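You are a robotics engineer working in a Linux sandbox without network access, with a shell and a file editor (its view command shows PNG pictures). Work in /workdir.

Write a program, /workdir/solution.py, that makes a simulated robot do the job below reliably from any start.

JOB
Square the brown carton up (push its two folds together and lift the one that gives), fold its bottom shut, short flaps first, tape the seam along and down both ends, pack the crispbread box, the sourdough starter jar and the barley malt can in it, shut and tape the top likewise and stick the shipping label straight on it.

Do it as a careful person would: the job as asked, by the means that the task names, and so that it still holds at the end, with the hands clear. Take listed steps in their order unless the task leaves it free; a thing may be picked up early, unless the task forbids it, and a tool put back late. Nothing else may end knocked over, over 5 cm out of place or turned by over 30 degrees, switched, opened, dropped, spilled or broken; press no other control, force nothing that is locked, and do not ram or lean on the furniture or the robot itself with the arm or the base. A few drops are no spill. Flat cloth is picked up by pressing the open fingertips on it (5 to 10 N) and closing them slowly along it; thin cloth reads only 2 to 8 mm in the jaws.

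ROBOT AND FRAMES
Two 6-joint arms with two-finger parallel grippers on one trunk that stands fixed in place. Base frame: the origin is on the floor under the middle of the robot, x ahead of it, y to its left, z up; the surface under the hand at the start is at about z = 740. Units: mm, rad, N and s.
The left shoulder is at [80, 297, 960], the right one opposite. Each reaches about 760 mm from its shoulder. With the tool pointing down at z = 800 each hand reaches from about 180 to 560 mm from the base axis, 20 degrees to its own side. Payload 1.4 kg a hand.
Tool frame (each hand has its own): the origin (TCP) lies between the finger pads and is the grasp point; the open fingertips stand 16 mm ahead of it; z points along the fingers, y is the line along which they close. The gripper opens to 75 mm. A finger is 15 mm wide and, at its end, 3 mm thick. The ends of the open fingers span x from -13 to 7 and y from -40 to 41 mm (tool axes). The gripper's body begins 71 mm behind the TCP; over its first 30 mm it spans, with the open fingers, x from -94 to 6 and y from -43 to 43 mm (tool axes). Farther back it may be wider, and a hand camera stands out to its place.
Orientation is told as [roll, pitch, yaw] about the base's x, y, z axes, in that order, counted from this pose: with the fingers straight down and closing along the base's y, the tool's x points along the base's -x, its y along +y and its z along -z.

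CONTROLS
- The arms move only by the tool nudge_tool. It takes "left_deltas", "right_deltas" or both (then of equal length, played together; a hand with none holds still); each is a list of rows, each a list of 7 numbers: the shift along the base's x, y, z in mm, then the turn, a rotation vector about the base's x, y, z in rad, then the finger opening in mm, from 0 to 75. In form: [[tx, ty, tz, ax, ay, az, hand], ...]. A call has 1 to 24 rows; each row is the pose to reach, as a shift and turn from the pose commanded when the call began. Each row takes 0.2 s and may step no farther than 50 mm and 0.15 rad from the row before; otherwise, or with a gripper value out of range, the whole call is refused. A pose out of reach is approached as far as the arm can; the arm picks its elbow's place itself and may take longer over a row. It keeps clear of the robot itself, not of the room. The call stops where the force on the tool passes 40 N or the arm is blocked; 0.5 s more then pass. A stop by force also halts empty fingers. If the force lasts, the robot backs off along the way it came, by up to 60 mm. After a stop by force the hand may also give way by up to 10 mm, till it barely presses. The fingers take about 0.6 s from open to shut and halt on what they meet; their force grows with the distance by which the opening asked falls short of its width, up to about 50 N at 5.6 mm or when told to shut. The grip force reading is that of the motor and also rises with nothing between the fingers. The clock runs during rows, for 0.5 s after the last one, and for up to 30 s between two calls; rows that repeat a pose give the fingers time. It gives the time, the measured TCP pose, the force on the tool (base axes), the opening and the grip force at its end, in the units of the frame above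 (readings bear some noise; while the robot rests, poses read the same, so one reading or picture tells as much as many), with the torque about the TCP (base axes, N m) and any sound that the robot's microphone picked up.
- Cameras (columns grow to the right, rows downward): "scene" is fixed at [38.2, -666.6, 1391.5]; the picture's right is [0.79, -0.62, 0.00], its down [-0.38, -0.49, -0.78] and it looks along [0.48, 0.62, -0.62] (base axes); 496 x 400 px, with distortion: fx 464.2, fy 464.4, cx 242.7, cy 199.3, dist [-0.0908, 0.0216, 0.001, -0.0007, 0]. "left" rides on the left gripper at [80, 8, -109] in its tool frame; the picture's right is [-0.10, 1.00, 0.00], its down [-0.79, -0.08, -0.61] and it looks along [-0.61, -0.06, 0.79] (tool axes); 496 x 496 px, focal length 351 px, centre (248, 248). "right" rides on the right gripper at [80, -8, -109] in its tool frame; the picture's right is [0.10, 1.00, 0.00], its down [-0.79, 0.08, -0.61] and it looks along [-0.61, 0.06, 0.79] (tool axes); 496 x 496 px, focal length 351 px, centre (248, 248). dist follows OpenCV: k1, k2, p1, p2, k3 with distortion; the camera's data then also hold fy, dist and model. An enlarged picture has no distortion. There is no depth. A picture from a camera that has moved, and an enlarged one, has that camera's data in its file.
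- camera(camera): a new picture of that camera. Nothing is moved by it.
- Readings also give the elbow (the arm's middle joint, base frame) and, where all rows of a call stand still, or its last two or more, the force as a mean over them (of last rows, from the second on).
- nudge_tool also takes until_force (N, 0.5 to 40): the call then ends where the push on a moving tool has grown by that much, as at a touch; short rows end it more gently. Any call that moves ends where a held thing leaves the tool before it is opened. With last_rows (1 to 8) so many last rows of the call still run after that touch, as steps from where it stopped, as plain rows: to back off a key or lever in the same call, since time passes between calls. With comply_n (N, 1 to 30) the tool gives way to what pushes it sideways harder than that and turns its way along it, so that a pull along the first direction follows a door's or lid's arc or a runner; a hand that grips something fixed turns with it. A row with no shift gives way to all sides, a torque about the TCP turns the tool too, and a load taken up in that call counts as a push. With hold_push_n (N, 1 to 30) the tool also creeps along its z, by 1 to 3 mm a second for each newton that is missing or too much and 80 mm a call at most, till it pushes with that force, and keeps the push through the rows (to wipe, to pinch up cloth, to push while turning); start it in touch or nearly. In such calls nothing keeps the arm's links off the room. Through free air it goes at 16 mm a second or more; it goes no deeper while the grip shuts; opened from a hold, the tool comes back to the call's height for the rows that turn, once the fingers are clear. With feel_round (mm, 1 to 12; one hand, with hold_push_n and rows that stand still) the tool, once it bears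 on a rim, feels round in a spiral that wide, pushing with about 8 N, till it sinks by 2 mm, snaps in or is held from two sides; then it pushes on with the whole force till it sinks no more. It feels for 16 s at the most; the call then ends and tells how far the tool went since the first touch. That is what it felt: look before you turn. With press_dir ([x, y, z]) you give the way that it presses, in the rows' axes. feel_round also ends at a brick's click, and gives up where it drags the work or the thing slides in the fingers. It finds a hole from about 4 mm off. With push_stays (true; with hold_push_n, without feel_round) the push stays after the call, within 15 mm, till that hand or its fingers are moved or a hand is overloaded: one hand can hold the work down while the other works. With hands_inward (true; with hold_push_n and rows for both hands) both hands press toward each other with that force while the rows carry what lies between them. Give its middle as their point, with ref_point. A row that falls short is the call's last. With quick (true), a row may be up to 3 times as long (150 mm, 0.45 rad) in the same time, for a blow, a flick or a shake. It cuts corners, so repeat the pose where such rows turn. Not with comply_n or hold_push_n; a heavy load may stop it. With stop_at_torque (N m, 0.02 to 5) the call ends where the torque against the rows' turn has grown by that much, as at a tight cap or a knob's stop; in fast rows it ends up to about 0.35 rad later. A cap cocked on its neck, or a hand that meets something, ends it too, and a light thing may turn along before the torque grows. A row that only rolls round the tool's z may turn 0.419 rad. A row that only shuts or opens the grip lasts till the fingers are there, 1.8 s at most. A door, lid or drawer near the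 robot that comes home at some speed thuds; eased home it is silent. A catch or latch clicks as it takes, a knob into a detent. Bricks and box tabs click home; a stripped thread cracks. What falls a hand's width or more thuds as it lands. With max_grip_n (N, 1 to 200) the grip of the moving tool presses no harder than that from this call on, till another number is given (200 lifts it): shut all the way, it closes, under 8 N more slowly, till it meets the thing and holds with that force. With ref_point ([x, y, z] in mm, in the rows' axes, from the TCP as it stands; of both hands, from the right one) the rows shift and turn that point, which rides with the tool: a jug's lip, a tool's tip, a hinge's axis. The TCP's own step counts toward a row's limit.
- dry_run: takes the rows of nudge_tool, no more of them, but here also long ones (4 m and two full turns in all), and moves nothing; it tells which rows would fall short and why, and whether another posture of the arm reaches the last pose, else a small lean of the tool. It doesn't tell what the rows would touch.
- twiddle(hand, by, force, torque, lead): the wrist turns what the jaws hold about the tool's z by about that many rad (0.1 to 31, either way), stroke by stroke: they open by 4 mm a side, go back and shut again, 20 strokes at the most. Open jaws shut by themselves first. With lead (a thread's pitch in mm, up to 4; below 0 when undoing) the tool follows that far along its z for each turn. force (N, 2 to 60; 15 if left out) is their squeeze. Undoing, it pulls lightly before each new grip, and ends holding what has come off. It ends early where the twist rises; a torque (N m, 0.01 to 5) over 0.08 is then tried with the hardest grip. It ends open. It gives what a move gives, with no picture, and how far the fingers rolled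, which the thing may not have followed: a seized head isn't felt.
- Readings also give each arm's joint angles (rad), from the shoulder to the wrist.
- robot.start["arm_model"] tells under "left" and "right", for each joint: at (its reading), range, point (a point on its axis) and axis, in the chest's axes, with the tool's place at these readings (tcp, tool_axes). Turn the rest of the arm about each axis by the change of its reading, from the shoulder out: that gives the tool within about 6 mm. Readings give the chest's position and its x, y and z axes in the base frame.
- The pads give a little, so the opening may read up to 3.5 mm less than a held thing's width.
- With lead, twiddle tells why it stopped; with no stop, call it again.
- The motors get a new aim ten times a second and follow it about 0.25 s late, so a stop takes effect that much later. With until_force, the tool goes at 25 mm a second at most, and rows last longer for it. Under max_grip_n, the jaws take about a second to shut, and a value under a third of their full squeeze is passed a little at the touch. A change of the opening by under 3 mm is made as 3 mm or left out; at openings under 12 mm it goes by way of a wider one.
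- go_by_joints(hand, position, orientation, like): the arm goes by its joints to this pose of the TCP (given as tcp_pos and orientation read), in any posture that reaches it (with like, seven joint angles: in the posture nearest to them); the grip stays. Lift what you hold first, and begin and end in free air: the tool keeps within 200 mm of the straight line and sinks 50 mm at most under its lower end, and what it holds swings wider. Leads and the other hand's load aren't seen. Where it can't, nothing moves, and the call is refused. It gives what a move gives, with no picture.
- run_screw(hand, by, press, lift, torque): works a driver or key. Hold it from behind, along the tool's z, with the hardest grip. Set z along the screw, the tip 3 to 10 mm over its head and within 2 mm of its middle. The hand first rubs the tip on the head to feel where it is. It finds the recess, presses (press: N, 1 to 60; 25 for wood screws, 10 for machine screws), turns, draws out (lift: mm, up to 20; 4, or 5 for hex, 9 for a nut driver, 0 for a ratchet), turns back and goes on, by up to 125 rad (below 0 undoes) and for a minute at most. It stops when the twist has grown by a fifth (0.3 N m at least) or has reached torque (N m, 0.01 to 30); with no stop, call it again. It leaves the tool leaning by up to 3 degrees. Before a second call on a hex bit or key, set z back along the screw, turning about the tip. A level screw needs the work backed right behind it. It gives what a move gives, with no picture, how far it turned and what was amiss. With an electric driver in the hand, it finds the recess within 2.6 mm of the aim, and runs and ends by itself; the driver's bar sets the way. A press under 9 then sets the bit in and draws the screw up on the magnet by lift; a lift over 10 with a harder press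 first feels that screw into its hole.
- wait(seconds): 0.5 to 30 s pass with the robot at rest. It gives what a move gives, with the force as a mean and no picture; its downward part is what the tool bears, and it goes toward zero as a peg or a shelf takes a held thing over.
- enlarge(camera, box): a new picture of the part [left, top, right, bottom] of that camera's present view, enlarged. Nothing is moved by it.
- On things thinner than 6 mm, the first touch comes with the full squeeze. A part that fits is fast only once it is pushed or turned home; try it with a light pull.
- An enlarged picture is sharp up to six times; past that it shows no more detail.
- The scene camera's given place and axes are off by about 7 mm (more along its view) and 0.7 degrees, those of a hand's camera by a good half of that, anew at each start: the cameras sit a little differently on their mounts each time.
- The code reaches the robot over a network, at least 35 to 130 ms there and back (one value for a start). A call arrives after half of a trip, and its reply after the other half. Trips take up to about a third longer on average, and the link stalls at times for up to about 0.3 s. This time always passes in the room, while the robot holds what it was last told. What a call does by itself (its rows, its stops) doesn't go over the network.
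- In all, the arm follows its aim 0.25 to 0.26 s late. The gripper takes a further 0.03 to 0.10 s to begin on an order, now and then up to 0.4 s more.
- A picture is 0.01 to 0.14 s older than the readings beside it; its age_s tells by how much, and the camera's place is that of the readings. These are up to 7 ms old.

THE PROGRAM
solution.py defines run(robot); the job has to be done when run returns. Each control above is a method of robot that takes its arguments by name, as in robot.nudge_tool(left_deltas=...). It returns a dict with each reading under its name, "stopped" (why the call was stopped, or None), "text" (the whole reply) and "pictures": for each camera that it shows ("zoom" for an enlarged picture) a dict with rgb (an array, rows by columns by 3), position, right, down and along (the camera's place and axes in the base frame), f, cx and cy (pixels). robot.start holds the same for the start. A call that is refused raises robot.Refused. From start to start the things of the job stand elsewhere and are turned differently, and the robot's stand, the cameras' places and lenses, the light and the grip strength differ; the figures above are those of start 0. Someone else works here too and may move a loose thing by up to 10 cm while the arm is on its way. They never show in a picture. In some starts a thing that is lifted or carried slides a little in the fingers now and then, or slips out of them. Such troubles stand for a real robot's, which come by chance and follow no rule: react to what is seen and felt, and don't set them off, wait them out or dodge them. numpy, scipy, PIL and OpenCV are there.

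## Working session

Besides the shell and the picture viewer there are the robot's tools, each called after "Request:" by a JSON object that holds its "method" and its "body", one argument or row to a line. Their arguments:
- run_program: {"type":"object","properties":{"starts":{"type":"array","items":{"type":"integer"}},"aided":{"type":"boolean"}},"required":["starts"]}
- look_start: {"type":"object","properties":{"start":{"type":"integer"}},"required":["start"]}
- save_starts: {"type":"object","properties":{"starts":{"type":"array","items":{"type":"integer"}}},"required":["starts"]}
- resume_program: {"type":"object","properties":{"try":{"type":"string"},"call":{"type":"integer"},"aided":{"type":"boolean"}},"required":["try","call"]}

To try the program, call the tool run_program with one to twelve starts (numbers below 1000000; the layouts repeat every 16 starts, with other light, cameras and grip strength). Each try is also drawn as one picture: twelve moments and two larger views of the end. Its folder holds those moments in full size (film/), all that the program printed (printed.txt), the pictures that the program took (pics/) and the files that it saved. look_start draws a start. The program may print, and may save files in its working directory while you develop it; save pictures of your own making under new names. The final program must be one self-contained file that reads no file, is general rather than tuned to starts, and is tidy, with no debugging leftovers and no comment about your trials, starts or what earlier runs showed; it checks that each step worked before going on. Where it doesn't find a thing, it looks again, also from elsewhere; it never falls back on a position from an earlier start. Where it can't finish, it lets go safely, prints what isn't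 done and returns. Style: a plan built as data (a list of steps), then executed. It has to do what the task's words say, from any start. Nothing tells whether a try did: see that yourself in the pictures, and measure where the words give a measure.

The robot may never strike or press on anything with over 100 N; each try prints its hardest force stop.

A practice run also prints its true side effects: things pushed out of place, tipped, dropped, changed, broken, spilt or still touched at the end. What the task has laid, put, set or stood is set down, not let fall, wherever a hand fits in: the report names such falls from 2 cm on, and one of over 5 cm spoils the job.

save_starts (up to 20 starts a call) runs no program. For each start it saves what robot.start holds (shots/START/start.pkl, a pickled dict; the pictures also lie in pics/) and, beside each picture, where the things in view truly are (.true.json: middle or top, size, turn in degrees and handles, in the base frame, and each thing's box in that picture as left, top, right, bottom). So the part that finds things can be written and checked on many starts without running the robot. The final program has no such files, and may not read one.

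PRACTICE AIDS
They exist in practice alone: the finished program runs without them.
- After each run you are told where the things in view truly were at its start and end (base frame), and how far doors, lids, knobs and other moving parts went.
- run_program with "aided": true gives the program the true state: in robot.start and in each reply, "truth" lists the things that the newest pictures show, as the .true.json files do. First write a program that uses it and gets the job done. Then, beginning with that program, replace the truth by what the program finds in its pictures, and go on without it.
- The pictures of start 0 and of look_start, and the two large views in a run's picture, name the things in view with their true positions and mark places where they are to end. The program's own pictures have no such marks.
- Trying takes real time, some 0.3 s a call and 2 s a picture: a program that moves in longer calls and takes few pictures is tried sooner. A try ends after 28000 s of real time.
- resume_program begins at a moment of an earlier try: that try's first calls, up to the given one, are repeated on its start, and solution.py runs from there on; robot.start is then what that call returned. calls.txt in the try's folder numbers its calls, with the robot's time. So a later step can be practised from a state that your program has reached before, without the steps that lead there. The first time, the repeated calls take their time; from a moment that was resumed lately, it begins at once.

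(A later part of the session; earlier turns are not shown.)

```bash
cd /workdir; cat src/30_vision.py src/40_things.py
```

```text
# ---------------------------------------------------------------- pictures

FINGER = np.vstack([box_corners((-12, -2, 15), (7, 6, 19)), box_corners((-30, -2, -56), (8, 25, -50)),
                    box_corners((-82, -2, -71), (8, 30, -66))])


def ramp(values, none, full):
    return np.clip((values - none) / (full - none), 0, 1)


def sample(image, uv, outside=0.0):
    """Values of a picture at places (..., 2)."""
    flat = (uv.reshape(-1, 2) - 0.5).astype(np.float32)
    flat = np.pad(flat, ((0, 256 - len(flat) % 256), (0, 0))).reshape(-1, 256, 2)
    values = cv2.remap(image, flat, None, cv2.INTER_LINEAR, borderValue=outside)
    return values.reshape(-1, *image.shape[2:])[:uv.size // 2].reshape(uv.shape[:-1] + image.shape[2:])


class View:
    """A picture, with the state of the arms when it was taken."""

    def __init__(self, arms, camera, picture, whites):
        self.camera = camera
        self.rgb = cv2.GaussianBlur(np.asarray(picture['rgb'], np.float32), (0, 0), 0.7) + 4
        self.size = vec(*self.rgb.shape[1::-1])
        self.focal, self.centre = picture['f'], vec(picture['cx'], picture['cy'])
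        left, _, right = np.linalg.svd(np.column_stack([picture[k] for k in ('right', 'down', 'along')]))
        self.told = Pose(picture['position'], left @ right)
        self.joints = {hand: arms.bent_joints(hand) for hand in HANDS}
        self.gaps = {hand: arms.opening(hand) for hand in HANDS}
        self.shake = np.zeros(6) + 1e-6
        if camera in HANDS:
            self.told = arms.reading(camera).inv() * self.told
            self.shake = vec(0.7, 0.7, 0.7, 0.002, 0.002, 0.002) * (1 + norm(arms.goal[camera].force) / 3)
        self.whites, self.maps, self.brightness = whites, {}, None
        self.add_white(self.eye(arms.errors))

    def add_white(self, eye):
        """The table's colour, where enough of it shows, goes to this camera's list."""
        spots = np.array([(x, y, TABLE) for x in range(330, 640, 8) for y in range(-420, 420, 8)])
        colours = sample(self.rgb, self.pixels(eye, spots)[0], math.nan)
        colours = colours[np.isfinite(colours[:, 0]) & (colours[:, 1] > 70)]
        if len(colours) > 150:
            blue = colours[:, 2]
            white = np.median(colours[(blue >= np.percentile(blue, 65)) & (blue <= np.percentile(blue, 90))], 0)
            if white[0] < 1.55 * white[2]:
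                self.whites.setdefault(self.camera, []).append(white)
                self.brightness = white[1]

    def eye(self, errors):
        """The camera's true pose."""
        own = errors[ERROR_SLOT[self.camera]]
        if self.camera == 'scene':
            return displaced(self.told, own)
        return true_tool(self.camera, self.joints[self.camera], errors) * displaced(self.told, own[12:])

    def eye_by_errors(self, errors):
        """How the camera shifts and turns with each unknown error."""
        change = np.zeros((6, len(errors)))
        if self.camera == 'scene':
            change[:, ERROR_SLOT['scene']] = np.eye(6)
        else:
            q = self.joints[self.camera] + errors[ERROR_SLOT[self.camera]][:6]
            place, by_foot = footing(self.camera, errors).inv()(self.eye(errors).p), np.eye(6)
            by_foot[:3, 3:] = -skew(place - FOOT[self.camera])
            change[:, ERROR_SLOT[self.camera]] = np.hstack(
                [jacobian(self.camera, q, place), by_foot, np.kron(np.eye(2), tool_at(self.camera, q).R)])
        return change

    def pixels(self, eye, points):
        seen = eye.inv()(points)
        return self.centre + self.focal * seen[..., :2] / np.maximum(seen[..., 2:], 1.0), seen[..., 2]

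    def colour(self, kind):
        """For each pixel, how much it looks like that kind of surface (0 to 1)."""
        if not self.maps:
            white = np.median(self.whites.get(self.camera, [vec(205, 192, 174)]), 0)
            white = white * (self.brightness or white[1]) / white[1]
            red, green, blue = np.moveaxis(np.log(self.rgb / white).astype(np.float32), 2, 0)
            u, v, light = red - green, green - blue, np.exp(green)
            warm, off = (0.48 * u + 0.875 * v) / 0.33, np.abs(0.875 * u - 0.48 * v)
            plain = ramp(np.hypot(u, v), 0.24, 0.14)
            self.maps = {
                'card': ramp(warm, 0.15, 0.9) * ramp(off, 0.25, 0.15) * ramp(light, 0.08, 0.16),
                'orange': ramp(warm, 0.7, 1.9) * ramp(off, 0.4, 0.25),
                'red': ramp(u - 0.5 * v, 0.12, 0.65),
                'green': ramp(-u, 0.06, 0.33) * ramp(v, -0.08, 0.0),
                'blue': ramp(-v - 0.3 * u, 0.12, 0.4),
                'dark': plain * ramp(light, 0.7, 0.45),
                'pale': ramp(light, 0.45, 0.85) * ramp(np.hypot(u, v), 0.26, 0.12),
                'light': light}
        return self.maps[kind]

    def hidden(self, errors, depth):
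        """1 where the robot may stand in front of something at that depth."""
        eye, mask = self.eye(errors), np.zeros(self.rgb.shape[:2], np.float32)
        for hand in HANDS:
            if hand == self.camera:
                mask[int(0.73 * len(mask)):] = 1
                for side in (1, -1):
                    finger = (FINGER + self.gaps[hand] / 2 * Y) * (1, side, 1)
                    uv = self.pixels(eye, true_tool(hand, self.joints[hand], errors)(finger))[0]
                    cv2.fillConvexPoly(mask, cv2.convexHull(uv.astype(np.int32)), 1.0)
            else:
                q = self.joints[hand] + errors[ERROR_SLOT[hand]][:6]
                middles, radii = arm_balls(hand, q, hand_balls(hand, self.gaps[hand]))
                for uv, far, radius in zip(*self.pixels(eye, footing(hand, errors)(middles)), radii):
                    if radius < far < depth + 100:
                        cv2.circle(mask, tuple(int(k) for k in uv), int(self.focal * (radius + 3) / far), 1.0, -1)
        return mask


class Outline:
    """Spots along the outline of convex parts in a view: each lies on the edge between two corners.

    A 'blank' part only hides the outline of others; a 'pale' one is drawn on top of them.
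    """

    def __init__(self, view, eye, parts, spacing):
        corners = np.vstack([corners for _, corners in parts])
        uv, depth = view.pixels(eye, corners)
        cover = np.zeros(view.rgb.shape[:2], np.float32)
        spots, first = [np.zeros((0, 6))], 0
        for number, (_, own) in enumerate(parts):
            index, first = np.arange(first, first + len(own)), first + len(own)
            if depth[index].min() < 20:
                continue
            ring = index[cv2.convexHull(uv[index].astype(np.float32), returnPoints=False)[:, 0]]
            cv2.fillConvexPoly(cover, np.round(16 * (uv[ring] - 0.5)).astype(np.int32), 1.0, shift=4)
            sides = uv[np.roll(ring, -1)] - uv[ring]
            lengths = np.linalg.norm(sides, axis=1) + 1e-9
            along = np.arange(spacing / 2, lengths.sum(), spacing)
            side = np.searchsorted(np.cumsum(lengths), along)
            share = 1 - (np.cumsum(lengths)[side] - along) / lengths[side]
            outward = sides[side, ::-1] * (1, -1) / lengths[side, None]
            spots.append(np.column_stack([ring[side], np.roll(ring, -1)[side], share, outward, 0 * side + number]))
        spots = np.vstack(spots)
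        start, end, share = spots[:, 0].astype(int), spots[:, 1].astype(int), spots[:, 2]
        self.uv = uv[start] + share[:, None] * (uv[end] - uv[start])
        kinds = np.array([kind for kind, _ in parts])[spots[:, 5].astype(int)]
        covered = np.maximum(*(sample(cover, self.uv + k * spots[:, 3:5]) for k in (2.0, 4.0)))
        keep = ((covered < 0.3) | (kinds == 'pale')) & (kinds != 'blank')
        share = share * depth[start] / (share * depth[start] + (1 - share) * depth[end])
        self.start, self.end, self.share, self.uv = start[keep], end[keep], share[keep, None], self.uv[keep]
        self.outward, self.kinds, self.depth = spots[keep, 3:5], kinds[keep], float(np.mean(depth))

    def points(self, corners):
        return corners[self.start] + self.share * (corners[self.end] - corners[self.start])

    def measure(self, view, hidden, reach):
        """Where the colour ends along each spot's normal: the pixel, whether it was found, whether it could be."""
        width = max(6, int(reach))
        offsets = np.arange(-2 * math.ceil(reach) - width, 2 * math.ceil(reach) + width + 1) / 2
        places = self.uv[:, None] + offsets[:, None] * self.outward[:, None]
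        profile = np.zeros(places.shape[:2])
        for kind in set(self.kinds):
            profile[self.kinds == kind] = sample(view.colour(kind), places[self.kinds == kind])
        sums = [np.cumsum(values, 1) for values in (profile, sample(hidden, places, 1.0))]
        inner, outer = sums[0][:, width:-width] - sums[0][:, :-2 * width], sums[0][:, 2 * width:] - sums[0][:, width:-width]
        blind = sums[1][:, 2 * width:] - sums[1][:, :-2 * width] > 0.5
        middles = offsets[width:-width] + 0.25
        step = (inner - outer) / width
        best = np.argmax(np.where(blind, -1, step) - 0.15 * np.abs(middles) / reach, 1)
        rows, at = np.arange(len(best)), np.clip(best, 1, len(middles) - 2)
        before, here, after = (step[rows, at + k] for k in (-1, 0, 1))
        found = (here > 0.4) & ~blind[rows, at] & (at == best)
        fine = np.clip(0.25 * (after - before) / np.maximum(2 * here - before - after, 1e-3), -0.5, 0.5)
        return self.uv + (middles[at] + fine)[:, None] * self.outward, found, ~blind[:, len(middles) // 2] | found


class Eyes:
    """Finds things by their outlines, and learns the arms' and cameras' errors while it does."""

    def __init__(self, arms):
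        self.arms = arms
        self.scene = {k: v for k, v in arms.robot.start['pictures']['scene'].items() if k != 'rgb'}
        self.frame = arms.robot.start['pictures']['scene']['rgb'].shape[1::-1]
        self.whites = {}

    def hand_view(self, hand):
        return View(self.arms, hand, self.arms.call('camera', camera=hand)['pictures'][hand], self.whites)

    def scene_view(self, point, width):
        """The scene camera's view of a patch that wide round a point."""
        seen = [np.dot(point - vec(*self.scene['position']), self.scene[k]) for k in ('right', 'down', 'along')]
        size = np.minimum(self.scene['f'] * width / seen[2], self.frame)
        middle = vec(self.scene['cx'], self.scene['cy']) + self.scene['f'] * vec(*seen[:2]) / seen[2]
        corner = np.clip(middle - size / 2, 0, self.frame - size)
        reply = self.arms.call('enlarge', camera='scene', box=[int(k) for k in (*corner, *(corner + size))])
        return View(self.arms, 'scene', reply['pictures']['zoom'], self.whites)

    def patches(self, thing, views, taken):
        """The thing moved to the places where most of its colour shows, outside the taken blocks."""
        kind, corners = thing.parts()[0]
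        grid = np.array([[(x, y, corners[:, 2].mean()) for y in range(-620, 621, 10)] for x in range(220, 860, 10)])
        shade = np.nan_to_num(self.shade(views, grid, kind))
        for other in taken:
            shade *= off_block(grid[..., None, :], 0, *other) > 10
        shade = cv2.GaussianBlur(shade, (0, 0), min(6.0, thing.girth / 120))
        for _ in range(3):
            place = grid[np.unravel_index(np.argmax(shade), shade.shape)]
            shade[np.linalg.norm(grid - place, axis=-1) < 90] = 0
            yield thing.moved(Pose(level(place, thing.pose.p[2]), thing.pose.R))

    def search(self, thing, views, span, turns, step):
        """The thing shifted over the table and turned to where its outline fits best."""
        ticks = np.arange(-span, span + 1, step)
        shifts = np.array([(x, y, 0.0) for x in ticks for y in ticks])
        scores = np.zeros((len(turns), len(shifts)))
        for view in views:
            eye, soft = view.eye(self.arms.errors), {}
            depth = float(view.pixels(eye, thing.pose.p)[1])
            if depth < 60:
                continue
            width = max(2.0, 0.8 * step * view.focal / depth)
            shown = 1 - view.hidden(self.arms.errors, depth)
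            for row, angle in zip(scores, turns):
                parts = thing.moved(thing.pose.turned(Z, angle)).parts()
                outline = Outline(view, eye, parts, max(width, thing.girth / 70 * view.focal / depth))
                uv = view.pixels(eye, shifts[:, None] + outline.points(np.vstack([c for _, c in parts])))[0]
                for kind in set(outline.kinds):
                    if kind not in soft:
                        soft[kind] = cv2.GaussianBlur((view.colour(kind) - 0.5) * shown, (0, 0), width / 2)
                    own = outline.kinds == kind
                    inner, outer = (sample(soft[kind], uv[:, own] + k * width * outline.outward[own]) for k in (-1, 1))
                    row += np.minimum(inner, -outer).clip(-0.15, None).sum(1) / len(own)
        angle, shift = np.unravel_index(np.argmax(scores), scores.shape)
        return thing.moved(thing.pose.turned(Z, turns[angle]).shifted(shifts[shift]))

    def fit(self, thing, views, reaches=(12, 8, 5, 3, 2), learn=True):
        """The thing as it fits the views best, or None where too little of its outline is borne out."""
        own, known = len(thing.spread), len(self.arms.errors)
        x = np.zeros(own + known + 6 * len(views))
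        prior = np.diag(np.concatenate([thing.spread, np.ones(known)] + [view.shake for view in views]) ** -2.0)
        prior[own:own + known, own:own + known] = np.linalg.inv(self.arms.doubt)
        hidden = {}

        def corners_at(values):
            return np.vstack([corners for _, corners in thing.varied(values).parts()])

        for reach in reaches:
            errors, corners = self.arms.errors + x[own:own + known], corners_at(x[:own])
            parts = thing.varied(x[:own]).parts()
            by_own = np.stack([(corners_at(x[:own] + 0.01 * e) - corners) / 0.01 for e in np.eye(own)], -1)
            sights, could = [], 0
            for number, view in enumerate(views):
                slot = slice(own + known + 6 * number, own + known + 6 * number + 6)
                eye = view.eye(errors)
                eye = Pose(eye.p + x[slot][:3], from_rotvec(x[slot][3:]) @ eye.R)
                outline = Outline(view, eye, parts, 5.0)
                if not len(outline.uv) or outline.depth < 60:
                    continue
                if number not in hidden:
                    hidden[number] = view.hidden(errors, outline.depth)
                scale = view.focal / outline.depth
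                pixels, found, visible = outline.measure(view, hidden[number], max(2.0, reach * scale))
                points = outline.points(corners)
                uv, depth = view.pixels(eye, points)
                slant = np.sum((uv - view.centre) * outline.outward, 1) / view.focal
                pull = np.column_stack([outline.outward, -slant]) @ eye.R.T * (view.focal / depth[:, None])
                by_eye = np.hstack([-pull, np.cross(pull, points - eye.p)])
                rows = np.zeros((len(uv), len(x)))
                moves = by_own[outline.start] + outline.share[..., None] * (by_own[outline.end] - by_own[outline.start])
                rows[:, :own] = np.einsum('nk,nkp->np', pull, moves)
                rows[:, own:own + known], rows[:, slot] = by_eye @ view.eye_by_errors(errors), by_eye
                noise = max(0.7, 0.6 * scale, reach * scale / 4)
                sights.append(np.column_stack([rows, np.sum((pixels - uv) * outline.outward, 1)])[found] / noise)
                could += visible.sum()
            sights = np.vstack(sights + [np.zeros((0, len(x) + 1))])
            rows, misses, change = sights[:, :-1], sights[:, -1], np.zeros(len(x))
            for softness in (9, 4, 2, 1.5, 1.5):
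                weights = 0.15 / (1 + (misses - rows @ change) ** 2 / softness)
                knowledge = prior + rows.T @ (weights[:, None] * rows)
                change = np.linalg.solve(knowledge, rows.T @ (weights * misses) - prior @ x)
            x += change
        borne_out = np.sum(np.abs(misses - rows @ change) < 2.5)
        doubt = np.linalg.inv(knowledge)
        fitted = thing.varied(x[:own])
        fitted.match, fitted.doubt = borne_out / max(could, 1), np.sqrt(np.diag(doubt)[:own])
        if borne_out < 20 or fitted.match < thing.least_match:
            return None
        if learn:
            self.arms.errors = self.arms.errors + x[own:own + known]
            self.arms.doubt = doubt[own:own + known, own:own + known] + np.diag((0.01 * ERROR_SIZE) ** 2)
        return fitted

    def shade(self, views, points, kind):
        """How much each point looks like that kind of surface, as a mean over the views that show it."""
        total, count = np.zeros(points.shape[:-1]), np.zeros(points.shape[:-1])
        for view in views:
            eye = view.eye(self.arms.errors)
            uv, depth = view.pixels(eye, points)
            shown = (depth > 60) & (sample(view.hidden(self.arms.errors, depth.mean()), uv, 1.0) < 0.5)
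            total, count = total + shown * sample(view.colour(kind), uv), count + shown
        return np.where(count > 0, total / np.maximum(count, 1), math.nan)


# ---------------------------------------------------------------- the things

class Thing:
    """A rigid thing on the table: coloured convex parts and the box that bounds it, in its own axes."""

    least_match = 0.45

    def __init__(self, name, shapes, low, high, period, balls=(), weight=0.0, squeeze=20):
        self.name, self.shapes, self.low, self.high = name, shapes, vec(*low), vec(*high)
        self.period, self.round_one = period, period == 0
        self.balls, self.weight, self.squeeze = np.array(balls, float), weight, squeeze
        self.girth = 2 * float(np.sum(self.high[:2] - self.low[:2]))
        self.spread = vec(30, 30, 0.01 if self.round_one else 15)
        self.pose = Pose((0, 0, TABLE - self.low[2]))

    def moved(self, pose):
        twin = object.__new__(type(self))
        twin.__dict__.update(self.__dict__, pose=pose)
        return twin

    def varied(self, values):
        return self.moved(self.pose.turned(Z, values[2]).shifted(vec(values[0], values[1], 0)))

    def parts(self):
        return [(kind, self.pose(corners)) for kind, corners in self.shapes]

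    def block(self):
        return block(self.pose, self.low, self.high)

    def blocks(self):
        return [self.block()]

    def footprint(self):
        """Points round the box that bounds it, just above the table."""
        pose, half = self.block()
        corners = pose(CORNERS * half)
        return np.array([level(a + share * (b - a), TABLE + 5) for a, b in itertools.combinations(corners, 2)
                         for share in (0, 0.25, 0.5, 0.75, 1)])


JAR = Thing('sourdough starter jar', [('green', drum_corners((0, 0), 27, 24, 36))],
            (-27, -27, -36), (27, 27, 36), 0, [(0, 0, z, 29) for z in (-12, 14)], 1.5)
CAN = Thing('barley malt can', [('red', drum_corners((0, 0), 26, -33, 33)), ('blank', drum_corners((0, 0), 28, 33, 41))],
            (-26, -26, -35), (26, 26, 35), 0, [(0, 0, z, 28) for z in (-12, 14)], 1.5)
CRISPBREAD = Thing('crispbread box', [('blue', box_corners((-55, -24, -33), (55, 24, 33)))],
                   (-55, -24, -33), (55, 24, 33), 180, [(x, 0, z, 28) for x in (-33, 0, 33) for z in (-11, 13)], 1.0)
GOODS = (CRISPBREAD, JAR, CAN)

# The tape gun's axes: x toward its nose, y toward its blade, z up as it lies.
HANDLE_Y, ROLLER = -18.3, vec(140, -47, 0)
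GUN = Thing('tape gun', [('red', box_corners((-153, HANDLE_Y - 10, -16), (-27, HANDLE_Y + 10, 16))),
                         ('orange', drum_corners((36, 10), 52.5, -24, 24))], (-153, -62, -29), (153, 63, 29), 360,
            [(x, HANDLE_Y, 0, 19) for x in range(-137, -20, 28)] + [(36, 10, 0, 57), (95, -25, 0, 30), (132, -40, 0, 27)],
            4.4, 200)

# The feeder's x points from the label's free end to its far end; the label's middle is its origin.
FEEDER = Thing('label feeder', [('dark', box_corners((-22, -59, -75), (84, 59, -1))),
                                ('pale', box_corners((-26, -38, -0.1), (57, 38, 0))),
                                ('blank', box_corners((-60, -42, -3), (-22, 42, 1)))], (-57, -60, -75), (85, 60, 1), 360)

LONG, WIDE, CARD, FLAP = 220.0, 150.0, 3.5, 75.0
LONG_WALL, SHORT_WALL = 50.6, 47.0
BOTTOM, TOP = 0, 1


class Carton(Thing):
    """Axes: x along the long walls, y from the bottom to the top. Walls 0 and 2 are long, 1 and 3 short.

    `fold` is the angle between the walls, `flaps[end, wall]` how far each flap is folded in.
    """

    def __init__(self):
        self.name, self.girth, self.period, self.round_one = 'carton', 1100.0, 360, False
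        self.pose, self.fold, self.flaps = Pose(), 2.0, np.zeros((2, 4))
        self.loose, self.spread = [], vec(30, 30, 10, 0.01)

    def posed(self, pose=None, fold=None):
        """The carton so placed, resting on the table."""
        twin = self.moved(self.pose if pose is None else pose)
        twin.fold, twin.flaps = self.fold if fold is None else fold, self.flaps.copy()
        twin.pose = twin.pose.shifted((TABLE - twin.pose(twin.slabs())[..., 2].min()) * Z)
        return twin

    def doubting(self, fold=0.01, flaps=(), by=15.0):
        """The carton with its fold and these flaps to be measured too."""
        twin = self.moved(self.pose)
        twin.loose, twin.spread = list(flaps), vec(30, 30, 10, fold, *[by] * len(flaps))
        return twin

    def varied(self, values):
        twin = self.posed(super().varied(values).pose, self.fold + values[3])
        for flap, change in zip(self.loose, values[4:]):
            twin.flaps[flap] += change
        return twin

    def creases(self):
        slope = WIDE / 2 * vec(cos(self.fold), 0, sin(self.fold))
        return np.array([a * LONG / 2 * X + b * slope for a, b in ((-1, -1), (1, -1), (1, 1), (-1, 1))])

    def slabs(self):
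        """Corners of the four walls, each followed by its bottom flap and its top flap."""
        creases, slabs, shares = self.creases(), [], (CORNERS + 1) / 2
        for wall in range(4):
            start, span = creases[wall], creases[(wall + 1) % 4] - creases[wall]
            along, half = unit(span), SHORT_WALL if wall % 2 else LONG_WALL
            out = vec(along[2], 0, -along[0])
            slabs.append(start - half * Y + shares @ [span, 2 * half * Y, CARD * out])
            for end, up in ((BOTTOM, -Y), (TOP, Y)):
                c, s = cos(self.flaps[end, wall]), sin(self.flaps[end, wall])
                slabs.append(start + 3 * along + half * up
                             + shares @ [span - 6 * along, FLAP * (c * up - s * out), CARD * (c * out + s * up)])
        return np.array(slabs)

    def parts(self):
        return [('card', corners) for corners in self.pose(self.slabs())]

    def block(self):
        corners = self.slabs().reshape(-1, 3)
        return block(self.pose, corners.min(0), corners.max(0))

    def blocks(self):
        """One block for each wall and flap."""
        parts = []
        for corners in self.pose(self.slabs()):
            sides = corners[[4, 2, 1]] - corners[0]
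            sizes = np.linalg.norm(sides, axis=1)
            parts.append((Pose(corners.mean(0), sides.T / sizes), sizes / 2))
        return parts
```

```bash
cd /workdir; cat src/50_bench.py src/60_goods.py
```

```text
# ---------------------------------------------------------------- the work bench

LOOKOUT = {hand: Pose((330, 290 * SIDE[hand], 1035), down(-3 * SIDE[hand], 20)) for hand in HANDS}
# Postures (x, y, z, yaw, lean, side, as for the left hand) from which the cameras show the arms' errors.
POSTURES = ((400, 150, 1020, -25, 16, 0), (430, 140, 900, -85, 5, 0), (440, 170, 930, 20, 5, -40),
            (330, 110, 880, -35, 35, 0), (470, 150, 900, -110, -5, 25))


def mirrored(x, y, z, yaw, lean, side):
    return {hand: Pose((x, y * s, z), down(yaw * s, lean, side * s)) for hand, s in SIDE.items()}


def still(stage):
    """The stage without its forces."""
    return {hand: Way(way.pose, way.gap, pace=way.pace) for hand, way in stage.items()}


class Bench:
    """What is known of the table and the things on it, with the means to look at them and to get about."""

    def __init__(self, robot):
        self.arms = Arms(robot)
        self.eyes = Eyes(self.arms)
        self.things = {}
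        self.edge = self.ends = self.site = self.flat_site = self.gun_home = None
        self.held = {}
        self.packed = {}

    @property
    def carton(self):
        return self.things['carton']

    def put(self, thing):
        self.things[thing.name] = thing
        return thing

    def hold(self, hand, thing, pose):
        """The hand has the thing, at that pose in tool axes."""
        self.things.pop(thing.name, None)
        self.held[hand] = thing.moved(pose)
        balls = np.column_stack([pose(thing.balls[:, :3]), thing.balls[:, 3]])
        self.arms.load[hand] = Load(thing.weight, pose(20 * X if thing.name == GUN.name else 0 * X), balls)

    def release(self, hand, pose=None):
        thing = self.held.pop(hand)
        self.arms.load[hand] = Load()
        if pose is not None:
            self.put(thing.moved(pose))

    def lift(self, hand, height):
        self.arms.run({hand: Way(self.arms.aim(hand).shifted(height * Z), pace=8, rest=1)})

    def blocks(self, without=()):
        """The table, what stands beside and behind it, and the things on it."""
        if self.ends is None:
            room = (((150, -900, 0), (1200, 900, 830)), ((0, 450, 0), (1200, 900, 2000)),
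                    ((0, -900, 0), (1200, -450, 920)), ((620, -900, 0), (1200, 900, 1200)))
            return [block(Pose(), *corners) for corners in room]
        right, left = self.ends
        room = (((self.edge - 10, -900, 0), (1200, 900, TABLE - 10)), ((0, left + 110, 0), (1200, 1200, 2000)),
                ((0, -1200, 0), (1200, right - 100, 910)), ((max(650, self.edge + 370), -220, 0), (1200, 220, 1100)))
        return [block(Pose(), *corners) for corners in room] + \
            [part for name, thing in self.things.items() if name not in without for part in thing.blocks()]

    def ease(self, stages, without=()):
        """The least free distance (mm) that these stages leave, a joint near its end counting as little."""
        router, worst = Router(self.arms, self.blocks(without)), 60.0
        for stage in stages:
            joints = {hand: joints_for(hand, way.pose) for hand, way in stage.items()}
            for hand, (q, room) in joints.items():
                other = joints[OTHER[hand]][0] if len(joints) == 2 else None
                worst = min(worst, 150 * room - 5)
                if room > 0:
                    worst = min(worst, router.clearance(hand, q, other, stage[hand].gap))
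        return float(worst)

    def go(self, targets, pace=45.0):
        """Brings hands through free air to their targets, each a pose or a Way. Fingers shut first and open last."""
        arms = self.arms
        arms.regain()
        ways = {hand: target if isinstance(target, Way) else Way(target) for hand, target in targets.items()}
        arms.trim.update({hand: np.zeros(6) for hand in ways})
        shutting = {hand: Way(arms.aim(hand), way.gap, rest=2) for hand, way in ways.items()
                    if way.gap is not None and way.gap < arms.gap[hand] - 3}
        if shutting:
            arms.run(shutting, letting_go=True)
        stages = Router(arms, self.blocks()).stages({hand: way.pose for hand, way in ways.items()}, pace)
        arms.run(*stages, {hand: Way(way.pose, way.gap, rest=1) for hand, way in ways.items()})

    def watching(self, hands, point, distance):
        """A free stage in which the hands' cameras have a point well in view."""
        def choices(hand):
            for rise, swing in itertools.product((50, 40, 62), (20, 0, 40, -20, -40)):
                yaw = bearing(point - FOOT[hand]) - swing * SIDE[hand]
                R = down(yaw, 70 - rise)
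                eye = point + distance * (sin(rise) * Z - cos(rise) * heading(yaw))
                yield Way(Pose(eye - R @ vec(80, 0, -109), R), 75)

        best = [sorted(choices(hand), key=lambda way: -min(30.0, self.ease([{hand: way}])))[:6] for hand in hands]
        return max((dict(zip(hands, ways)) for ways in itertools.product(*best)),
                   key=lambda stage: min(30.0, self.ease([stage])))

    def views(self, thing, hands):
        views = [self.eyes.hand_view(hand) for hand in hands]
        return views + [self.eyes.scene_view(thing.pose.p, 150 + thing.girth / 2.5)]

    def find(self, thing, views):
        """The thing wherever on the table these views show it, or None."""
        taken = [other.block() for name, other in self.things.items() if name != thing.name]
        taken.append(block(Pose(), (0, -900, 0), ((self.edge or 300) + 10, 900, 1000)))
        turns = [0] if thing.round_one else np.arange(0, thing.period, 8)
        best = None
        for guess in self.eyes.patches(thing, views, taken):
            guess = self.eyes.search(guess, views[:7], min(100.0, thing.girth / 7), turns, 9)
            found = self.eyes.fit(guess, views, (20, 14, 10, 7, 5, 3, 2), learn=False)
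            if found and (best is None or found.match > best.match):
                best = found
            if best and best.match > 0.65:
                break
        return best

    def measure(self, thing, views):
        """The thing where it was expected or near there, or None."""
        found = self.eyes.fit(thing, views, learn=False)
        if found is None or found.match < 0.65:
            turns = [0] if thing.round_one else np.arange(-40, 41, 8)
            other = self.eyes.fit(self.eyes.search(thing, views, 126, turns, 9), views, learn=False)
            if other and (found is None or other.match > found.match + 0.05):
                found = other
        return found and self.eyes.fit(found, views, (3, 2))

    def look(self, thing, hands=HANDS):
        """Measures a thing from where the hands are; if that fails, they look again from elsewhere."""
        found = self.measure(thing, self.views(thing, hands))
        free = [hand for hand in HANDS if hand not in self.held]
        for poses in (LOOKOUT, mirrored(*POSTURES[0]), HOME):
            if found is None:
                self.go({hand: Way(poses[hand], 75) for hand in free})
                views = [self.eyes.hand_view(hand) for hand in free] + [self.eyes.scene_view(vec(480, 0, TABLE), 1100)]
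                found = self.measure(thing, views) or self.find(thing, views)
        if found is None:
            raise Trouble(f'the {thing.name} is not to be seen')
        return self.put(found)

    def inspect(self, carton=None):
        """The free hands stand back and measure the carton."""
        carton = carton or self.carton
        self.put(carton)
        free = [hand for hand in HANDS if hand not in self.held]
        self.go(self.watching(free, carton.pose.p, 330))
        return self.look(carton, free)


def calibrate(bench, views):
    """Finds the flat carton, and from it the errors of the arms and cameras."""
    arms, eyes, reaches = bench.arms, bench.eyes, (35, 25, 18, 12, 8, 5, 3, 2, 2)
    slots = np.array([(-35, side * y, 4.5) for side in (1, -1) for y in range(60, 120, 5)])
    for guess in list(eyes.patches(Carton().posed(), views[:5], [])):
        arms.errors, arms.doubt = first_errors()
        carton = eyes.fit(eyes.search(guess, views[2:5], 96, np.arange(0, 180, 6), 12), views, reaches)
        if carton and carton.match > 0.65:
            poses = [carton.pose.turned(Z, angle) for angle in (0, 180)]
            carton = carton.posed(min(poses, key=lambda pose: np.nanmean(eyes.shade(views, pose(slots), 'light'))))
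            arms.errors, arms.doubt = first_errors()
            return eyes.fit(carton, views, reaches) or carton
    raise Trouble('the flat carton is not to be seen')


def survey(bench):
    """Finds everything on the table, and the errors of the arms and cameras."""
    eyes, views = bench.eyes, []
    bench.things, bench.ends = {}, None
    for poses in (LOOKOUT, HOME, *[mirrored(*posture) for posture in POSTURES]):
        bench.go({hand: Way(pose, 75) for hand, pose in poses.items()})
        views += [eyes.hand_view(hand) for hand in HANDS]
        if poses is HOME:
            views.append(eyes.scene_view(vec(480, 0, TABLE), 1100))
    bench.go(HOME)
    bench.put(calibrate(bench, views))
    lines = np.array([[(x, y, TABLE) for y in range(-400, 400, 10)] for x in range(170, 420, 5)])
    light = np.array([eyes.shade([view], lines, 'light') for view in views])
    steps = np.nanmean(np.abs(light[:, 2:] - light[:, :-2]).clip(0, 0.1), (0, 2))
    bench.edge = float(lines[1 + np.nanargmax(steps), 0, 0])
    for thing in (GUN, FEEDER, *GOODS):
        found = bench.find(thing, views)
        if found is None:
            raise Trouble(f'the {thing.name} is not to be seen')
        views.append(eyes.scene_view(found.pose.p, 150 + thing.girth / 4))
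        bench.put(eyes.fit(found, views, (5, 3, 2)) or found)
    sides = np.concatenate([thing.footprint()[:, 1] for thing in bench.things.values()])
    bench.ends = sides.min(), sides.max()
    bench.site = vec(max(450.0, bench.edge + 95), 0, TABLE)
    bench.gun_home = bench.things[GUN.name].pose


# ---------------------------------------------------------------- taking and setting down

HOVER = 45.0


def backed_off(pose, distance=HOVER):
    return pose.shifted(-distance * pose.R[:, 2])


def hand_for(thing):
    return 'left' if thing.pose.p[1] > 0 else 'right'


def grips_on(thing, leans):
    """Tool poses, in the thing's axes, that take it by its top."""
    yaws, shifts = (range(0, 360, 20), (0,)) if thing.round_one else ((0, 180), (0, -22))
    return [Pose(shift * heading(yaw) + (thing.high[2] - 20) * Z, down(yaw, lean))
            for lean in leans for yaw in yaws for shift in shifts]


def grip_ease(bench, hand, thing, grip):
    pose = thing.pose * grip
    return bench.ease([{hand: Way(pose, 75)}, {hand: Way(backed_off(pose), 75)}], without=[thing.name])


def take(bench, hand, thing, grip, width, gap=75.0):
    """Closes the hand on a thing, after a last look from just above it."""
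    arms = bench.arms
    for _ in range(4):
        bench.go({hand: Way(backed_off(thing.pose * grip), gap)})
        seen = bench.look(thing, [hand])
        moved, thing = (seen.pose * grip).gap_to(backed_off(arms.aim(hand), -HOVER)), seen
        if moved[0] < 12 and moved[1] < 0.15:
            break
    else:
        raise Trouble(f'the {thing.name} does not stay put')
    if grip_ease(bench, hand, thing, grip) < -8 and thing.name != GUN.name:
        raise Trouble(f'there is no room for the fingers at the {thing.name}')
    pose = thing.pose * grip
    arms.run({hand: Way(backed_off(pose, HOVER - 12), pace=12)}, {hand: Way(pose, pace=10, rest=1)})
    arms.settle(hand)
    arms.grip(hand, 0, max_grip_n=thing.squeeze)
    if abs(arms.opening(hand) + 1.5 - width) > 7:
        raise Trouble(f'the fingers have missed the {thing.name}')
    bench.hold(hand, thing, arms.pose(hand).inv() * thing.pose)


def set_down(bench, hand, pose, gap=75.0, rise=30.0):
    """Lowers what the hand holds from just above that pose, opens the fingers and draws them back."""
    arms, thing = bench.arms, bench.held[hand]
    tool = pose * thing.pose.inv()
    arms.run({hand: Way(tool.shifted(rise / 3 * Z), pace=12)})
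    arms.settle(hand)
    arms.run({hand: Way(tool, force=-(1.5 + thing.weight) * Z, at=thing.pose.p, pace=4, rest=2)})
    bench.release(hand, pose)
    arms.run({hand: Way(tool, gap, rest=3)}, letting_go=True)
    arms.run({hand: Way(backed_off(tool, HOVER + 10), pace=15)})


def move_aside(bench, thing, spot):
    hand = hand_for(thing)
    goals = [lying(*level(spot, thing.pose.p[2]), yaw)
             for yaw in (range(0, 360, 40) if thing.round_one else bearing(spot - FOOT[hand]) + vec(0, 180))]
    grips = sorted(grips_on(thing, (5, 20)), key=lambda grip: -min(25.0, grip_ease(bench, hand, thing, grip)))[:8]
    grip, goal = max(itertools.product(grips, goals), key=lambda pair: min(
        grip_ease(bench, hand, thing, pair[0]), grip_ease(bench, hand, thing.moved(pair[1]), pair[0]), 25.0)
        - 3 * pair[1].gap_to(thing.pose)[1])
    take(bench, hand, thing, grip, 2 * thing.high[1])
    bench.lift(hand, 22)
    bench.go({hand: goal.shifted(22 * Z) * bench.held[hand].pose.inv()}, pace=25)
    set_down(bench, hand, goal)
    bench.look(bench.things[thing.name], [hand])


def clear_place(bench):
    """Chooses where to square the carton up, and moves the goods out of the way of that work."""
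    def rehearsal(site):
        stages, carton, track = [], bench.carton, [bench.carton]
        while not lies_ready(carton, site):
            moves, cartons = flat_shift(carton, site)
            stages, carton, track = stages + moves, cartons[-1], track + cartons
        return stages + squaring(carton), track

    def merit(site):
        stages, track = rehearsal(site)
        rim = np.vstack([carton.footprint() for carton in track[3:]] + [level(site, TABLE + 5)])
        free = [off_block(rim, 0, *bench.things[name].block()) for name in (GUN.name, FEEDER.name)]
        free.append(bench.ease(stages, without=['carton'] + [good.name for good in GOODS]) + 10)
        return min(*free, 20.0) - 0.02 * abs(site[1] + 30)

    bench.flat_site = max((bench.site + y * Y for y in range(-110, 51, 20)), key=merit)
    stages, track = rehearsal(bench.flat_site)
    stages.append({'right': Way(bench.gun_home * GUN_GRIP['right'], 50)})
    balls = np.vstack([np.column_stack([way.pose(on_tool[:, :3]), on_tool[:, 3]]) for stage in stages
                       for hand, way in stage.items() for on_tool in [hand_balls(hand, 40)]])
    swept = [carton.block() for carton in track] + [block(Pose(bench.site), (-200, -220, 0), (200, 260, 200))]

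    def freedom(thing, spots):
        others = [other.block() for name, other in bench.things.items() if name not in (thing.name, 'carton')]
        middles, radii = spots[:, None] + thing.balls[:, :3] @ thing.pose.R.T, thing.balls[:, 3]
        return np.min([off_balls(middles, radii, balls[:, :3], balls[:, 3])]
                      + [off_block(middles, radii, *part) for part in swept], 0), \
            np.min([off_block(middles, radii, *part) for part in others], 0)

    for good in sorted(GOODS, key=lambda good: -abs(bench.things[good.name].pose.p[1])):
        thing = bench.things[good.name]
        hand, now = hand_for(thing), freedom(thing, thing.pose.p[None])[0][0]
        if now > 15:
            continue
        spots = np.array([(x, y, thing.pose.p[2]) for x in np.arange(bench.edge + thing.high[0] + 15, 540, 10)
                          for y in np.arange(bench.ends[0] + 25, bench.ends[1] - 20, 10) if y * SIDE[hand] > 0])
        work, neighbours = freedom(thing.moved(Pose(thing.pose.p)), spots)
        merits = np.minimum(np.minimum(work, 45), neighbours - 5) - 0.03 * np.linalg.norm(spots - thing.pose.p, axis=1)
        if work[np.argmax(merits)] > now + 10:
            move_aside(bench, thing, spots[np.argmax(merits)])
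```

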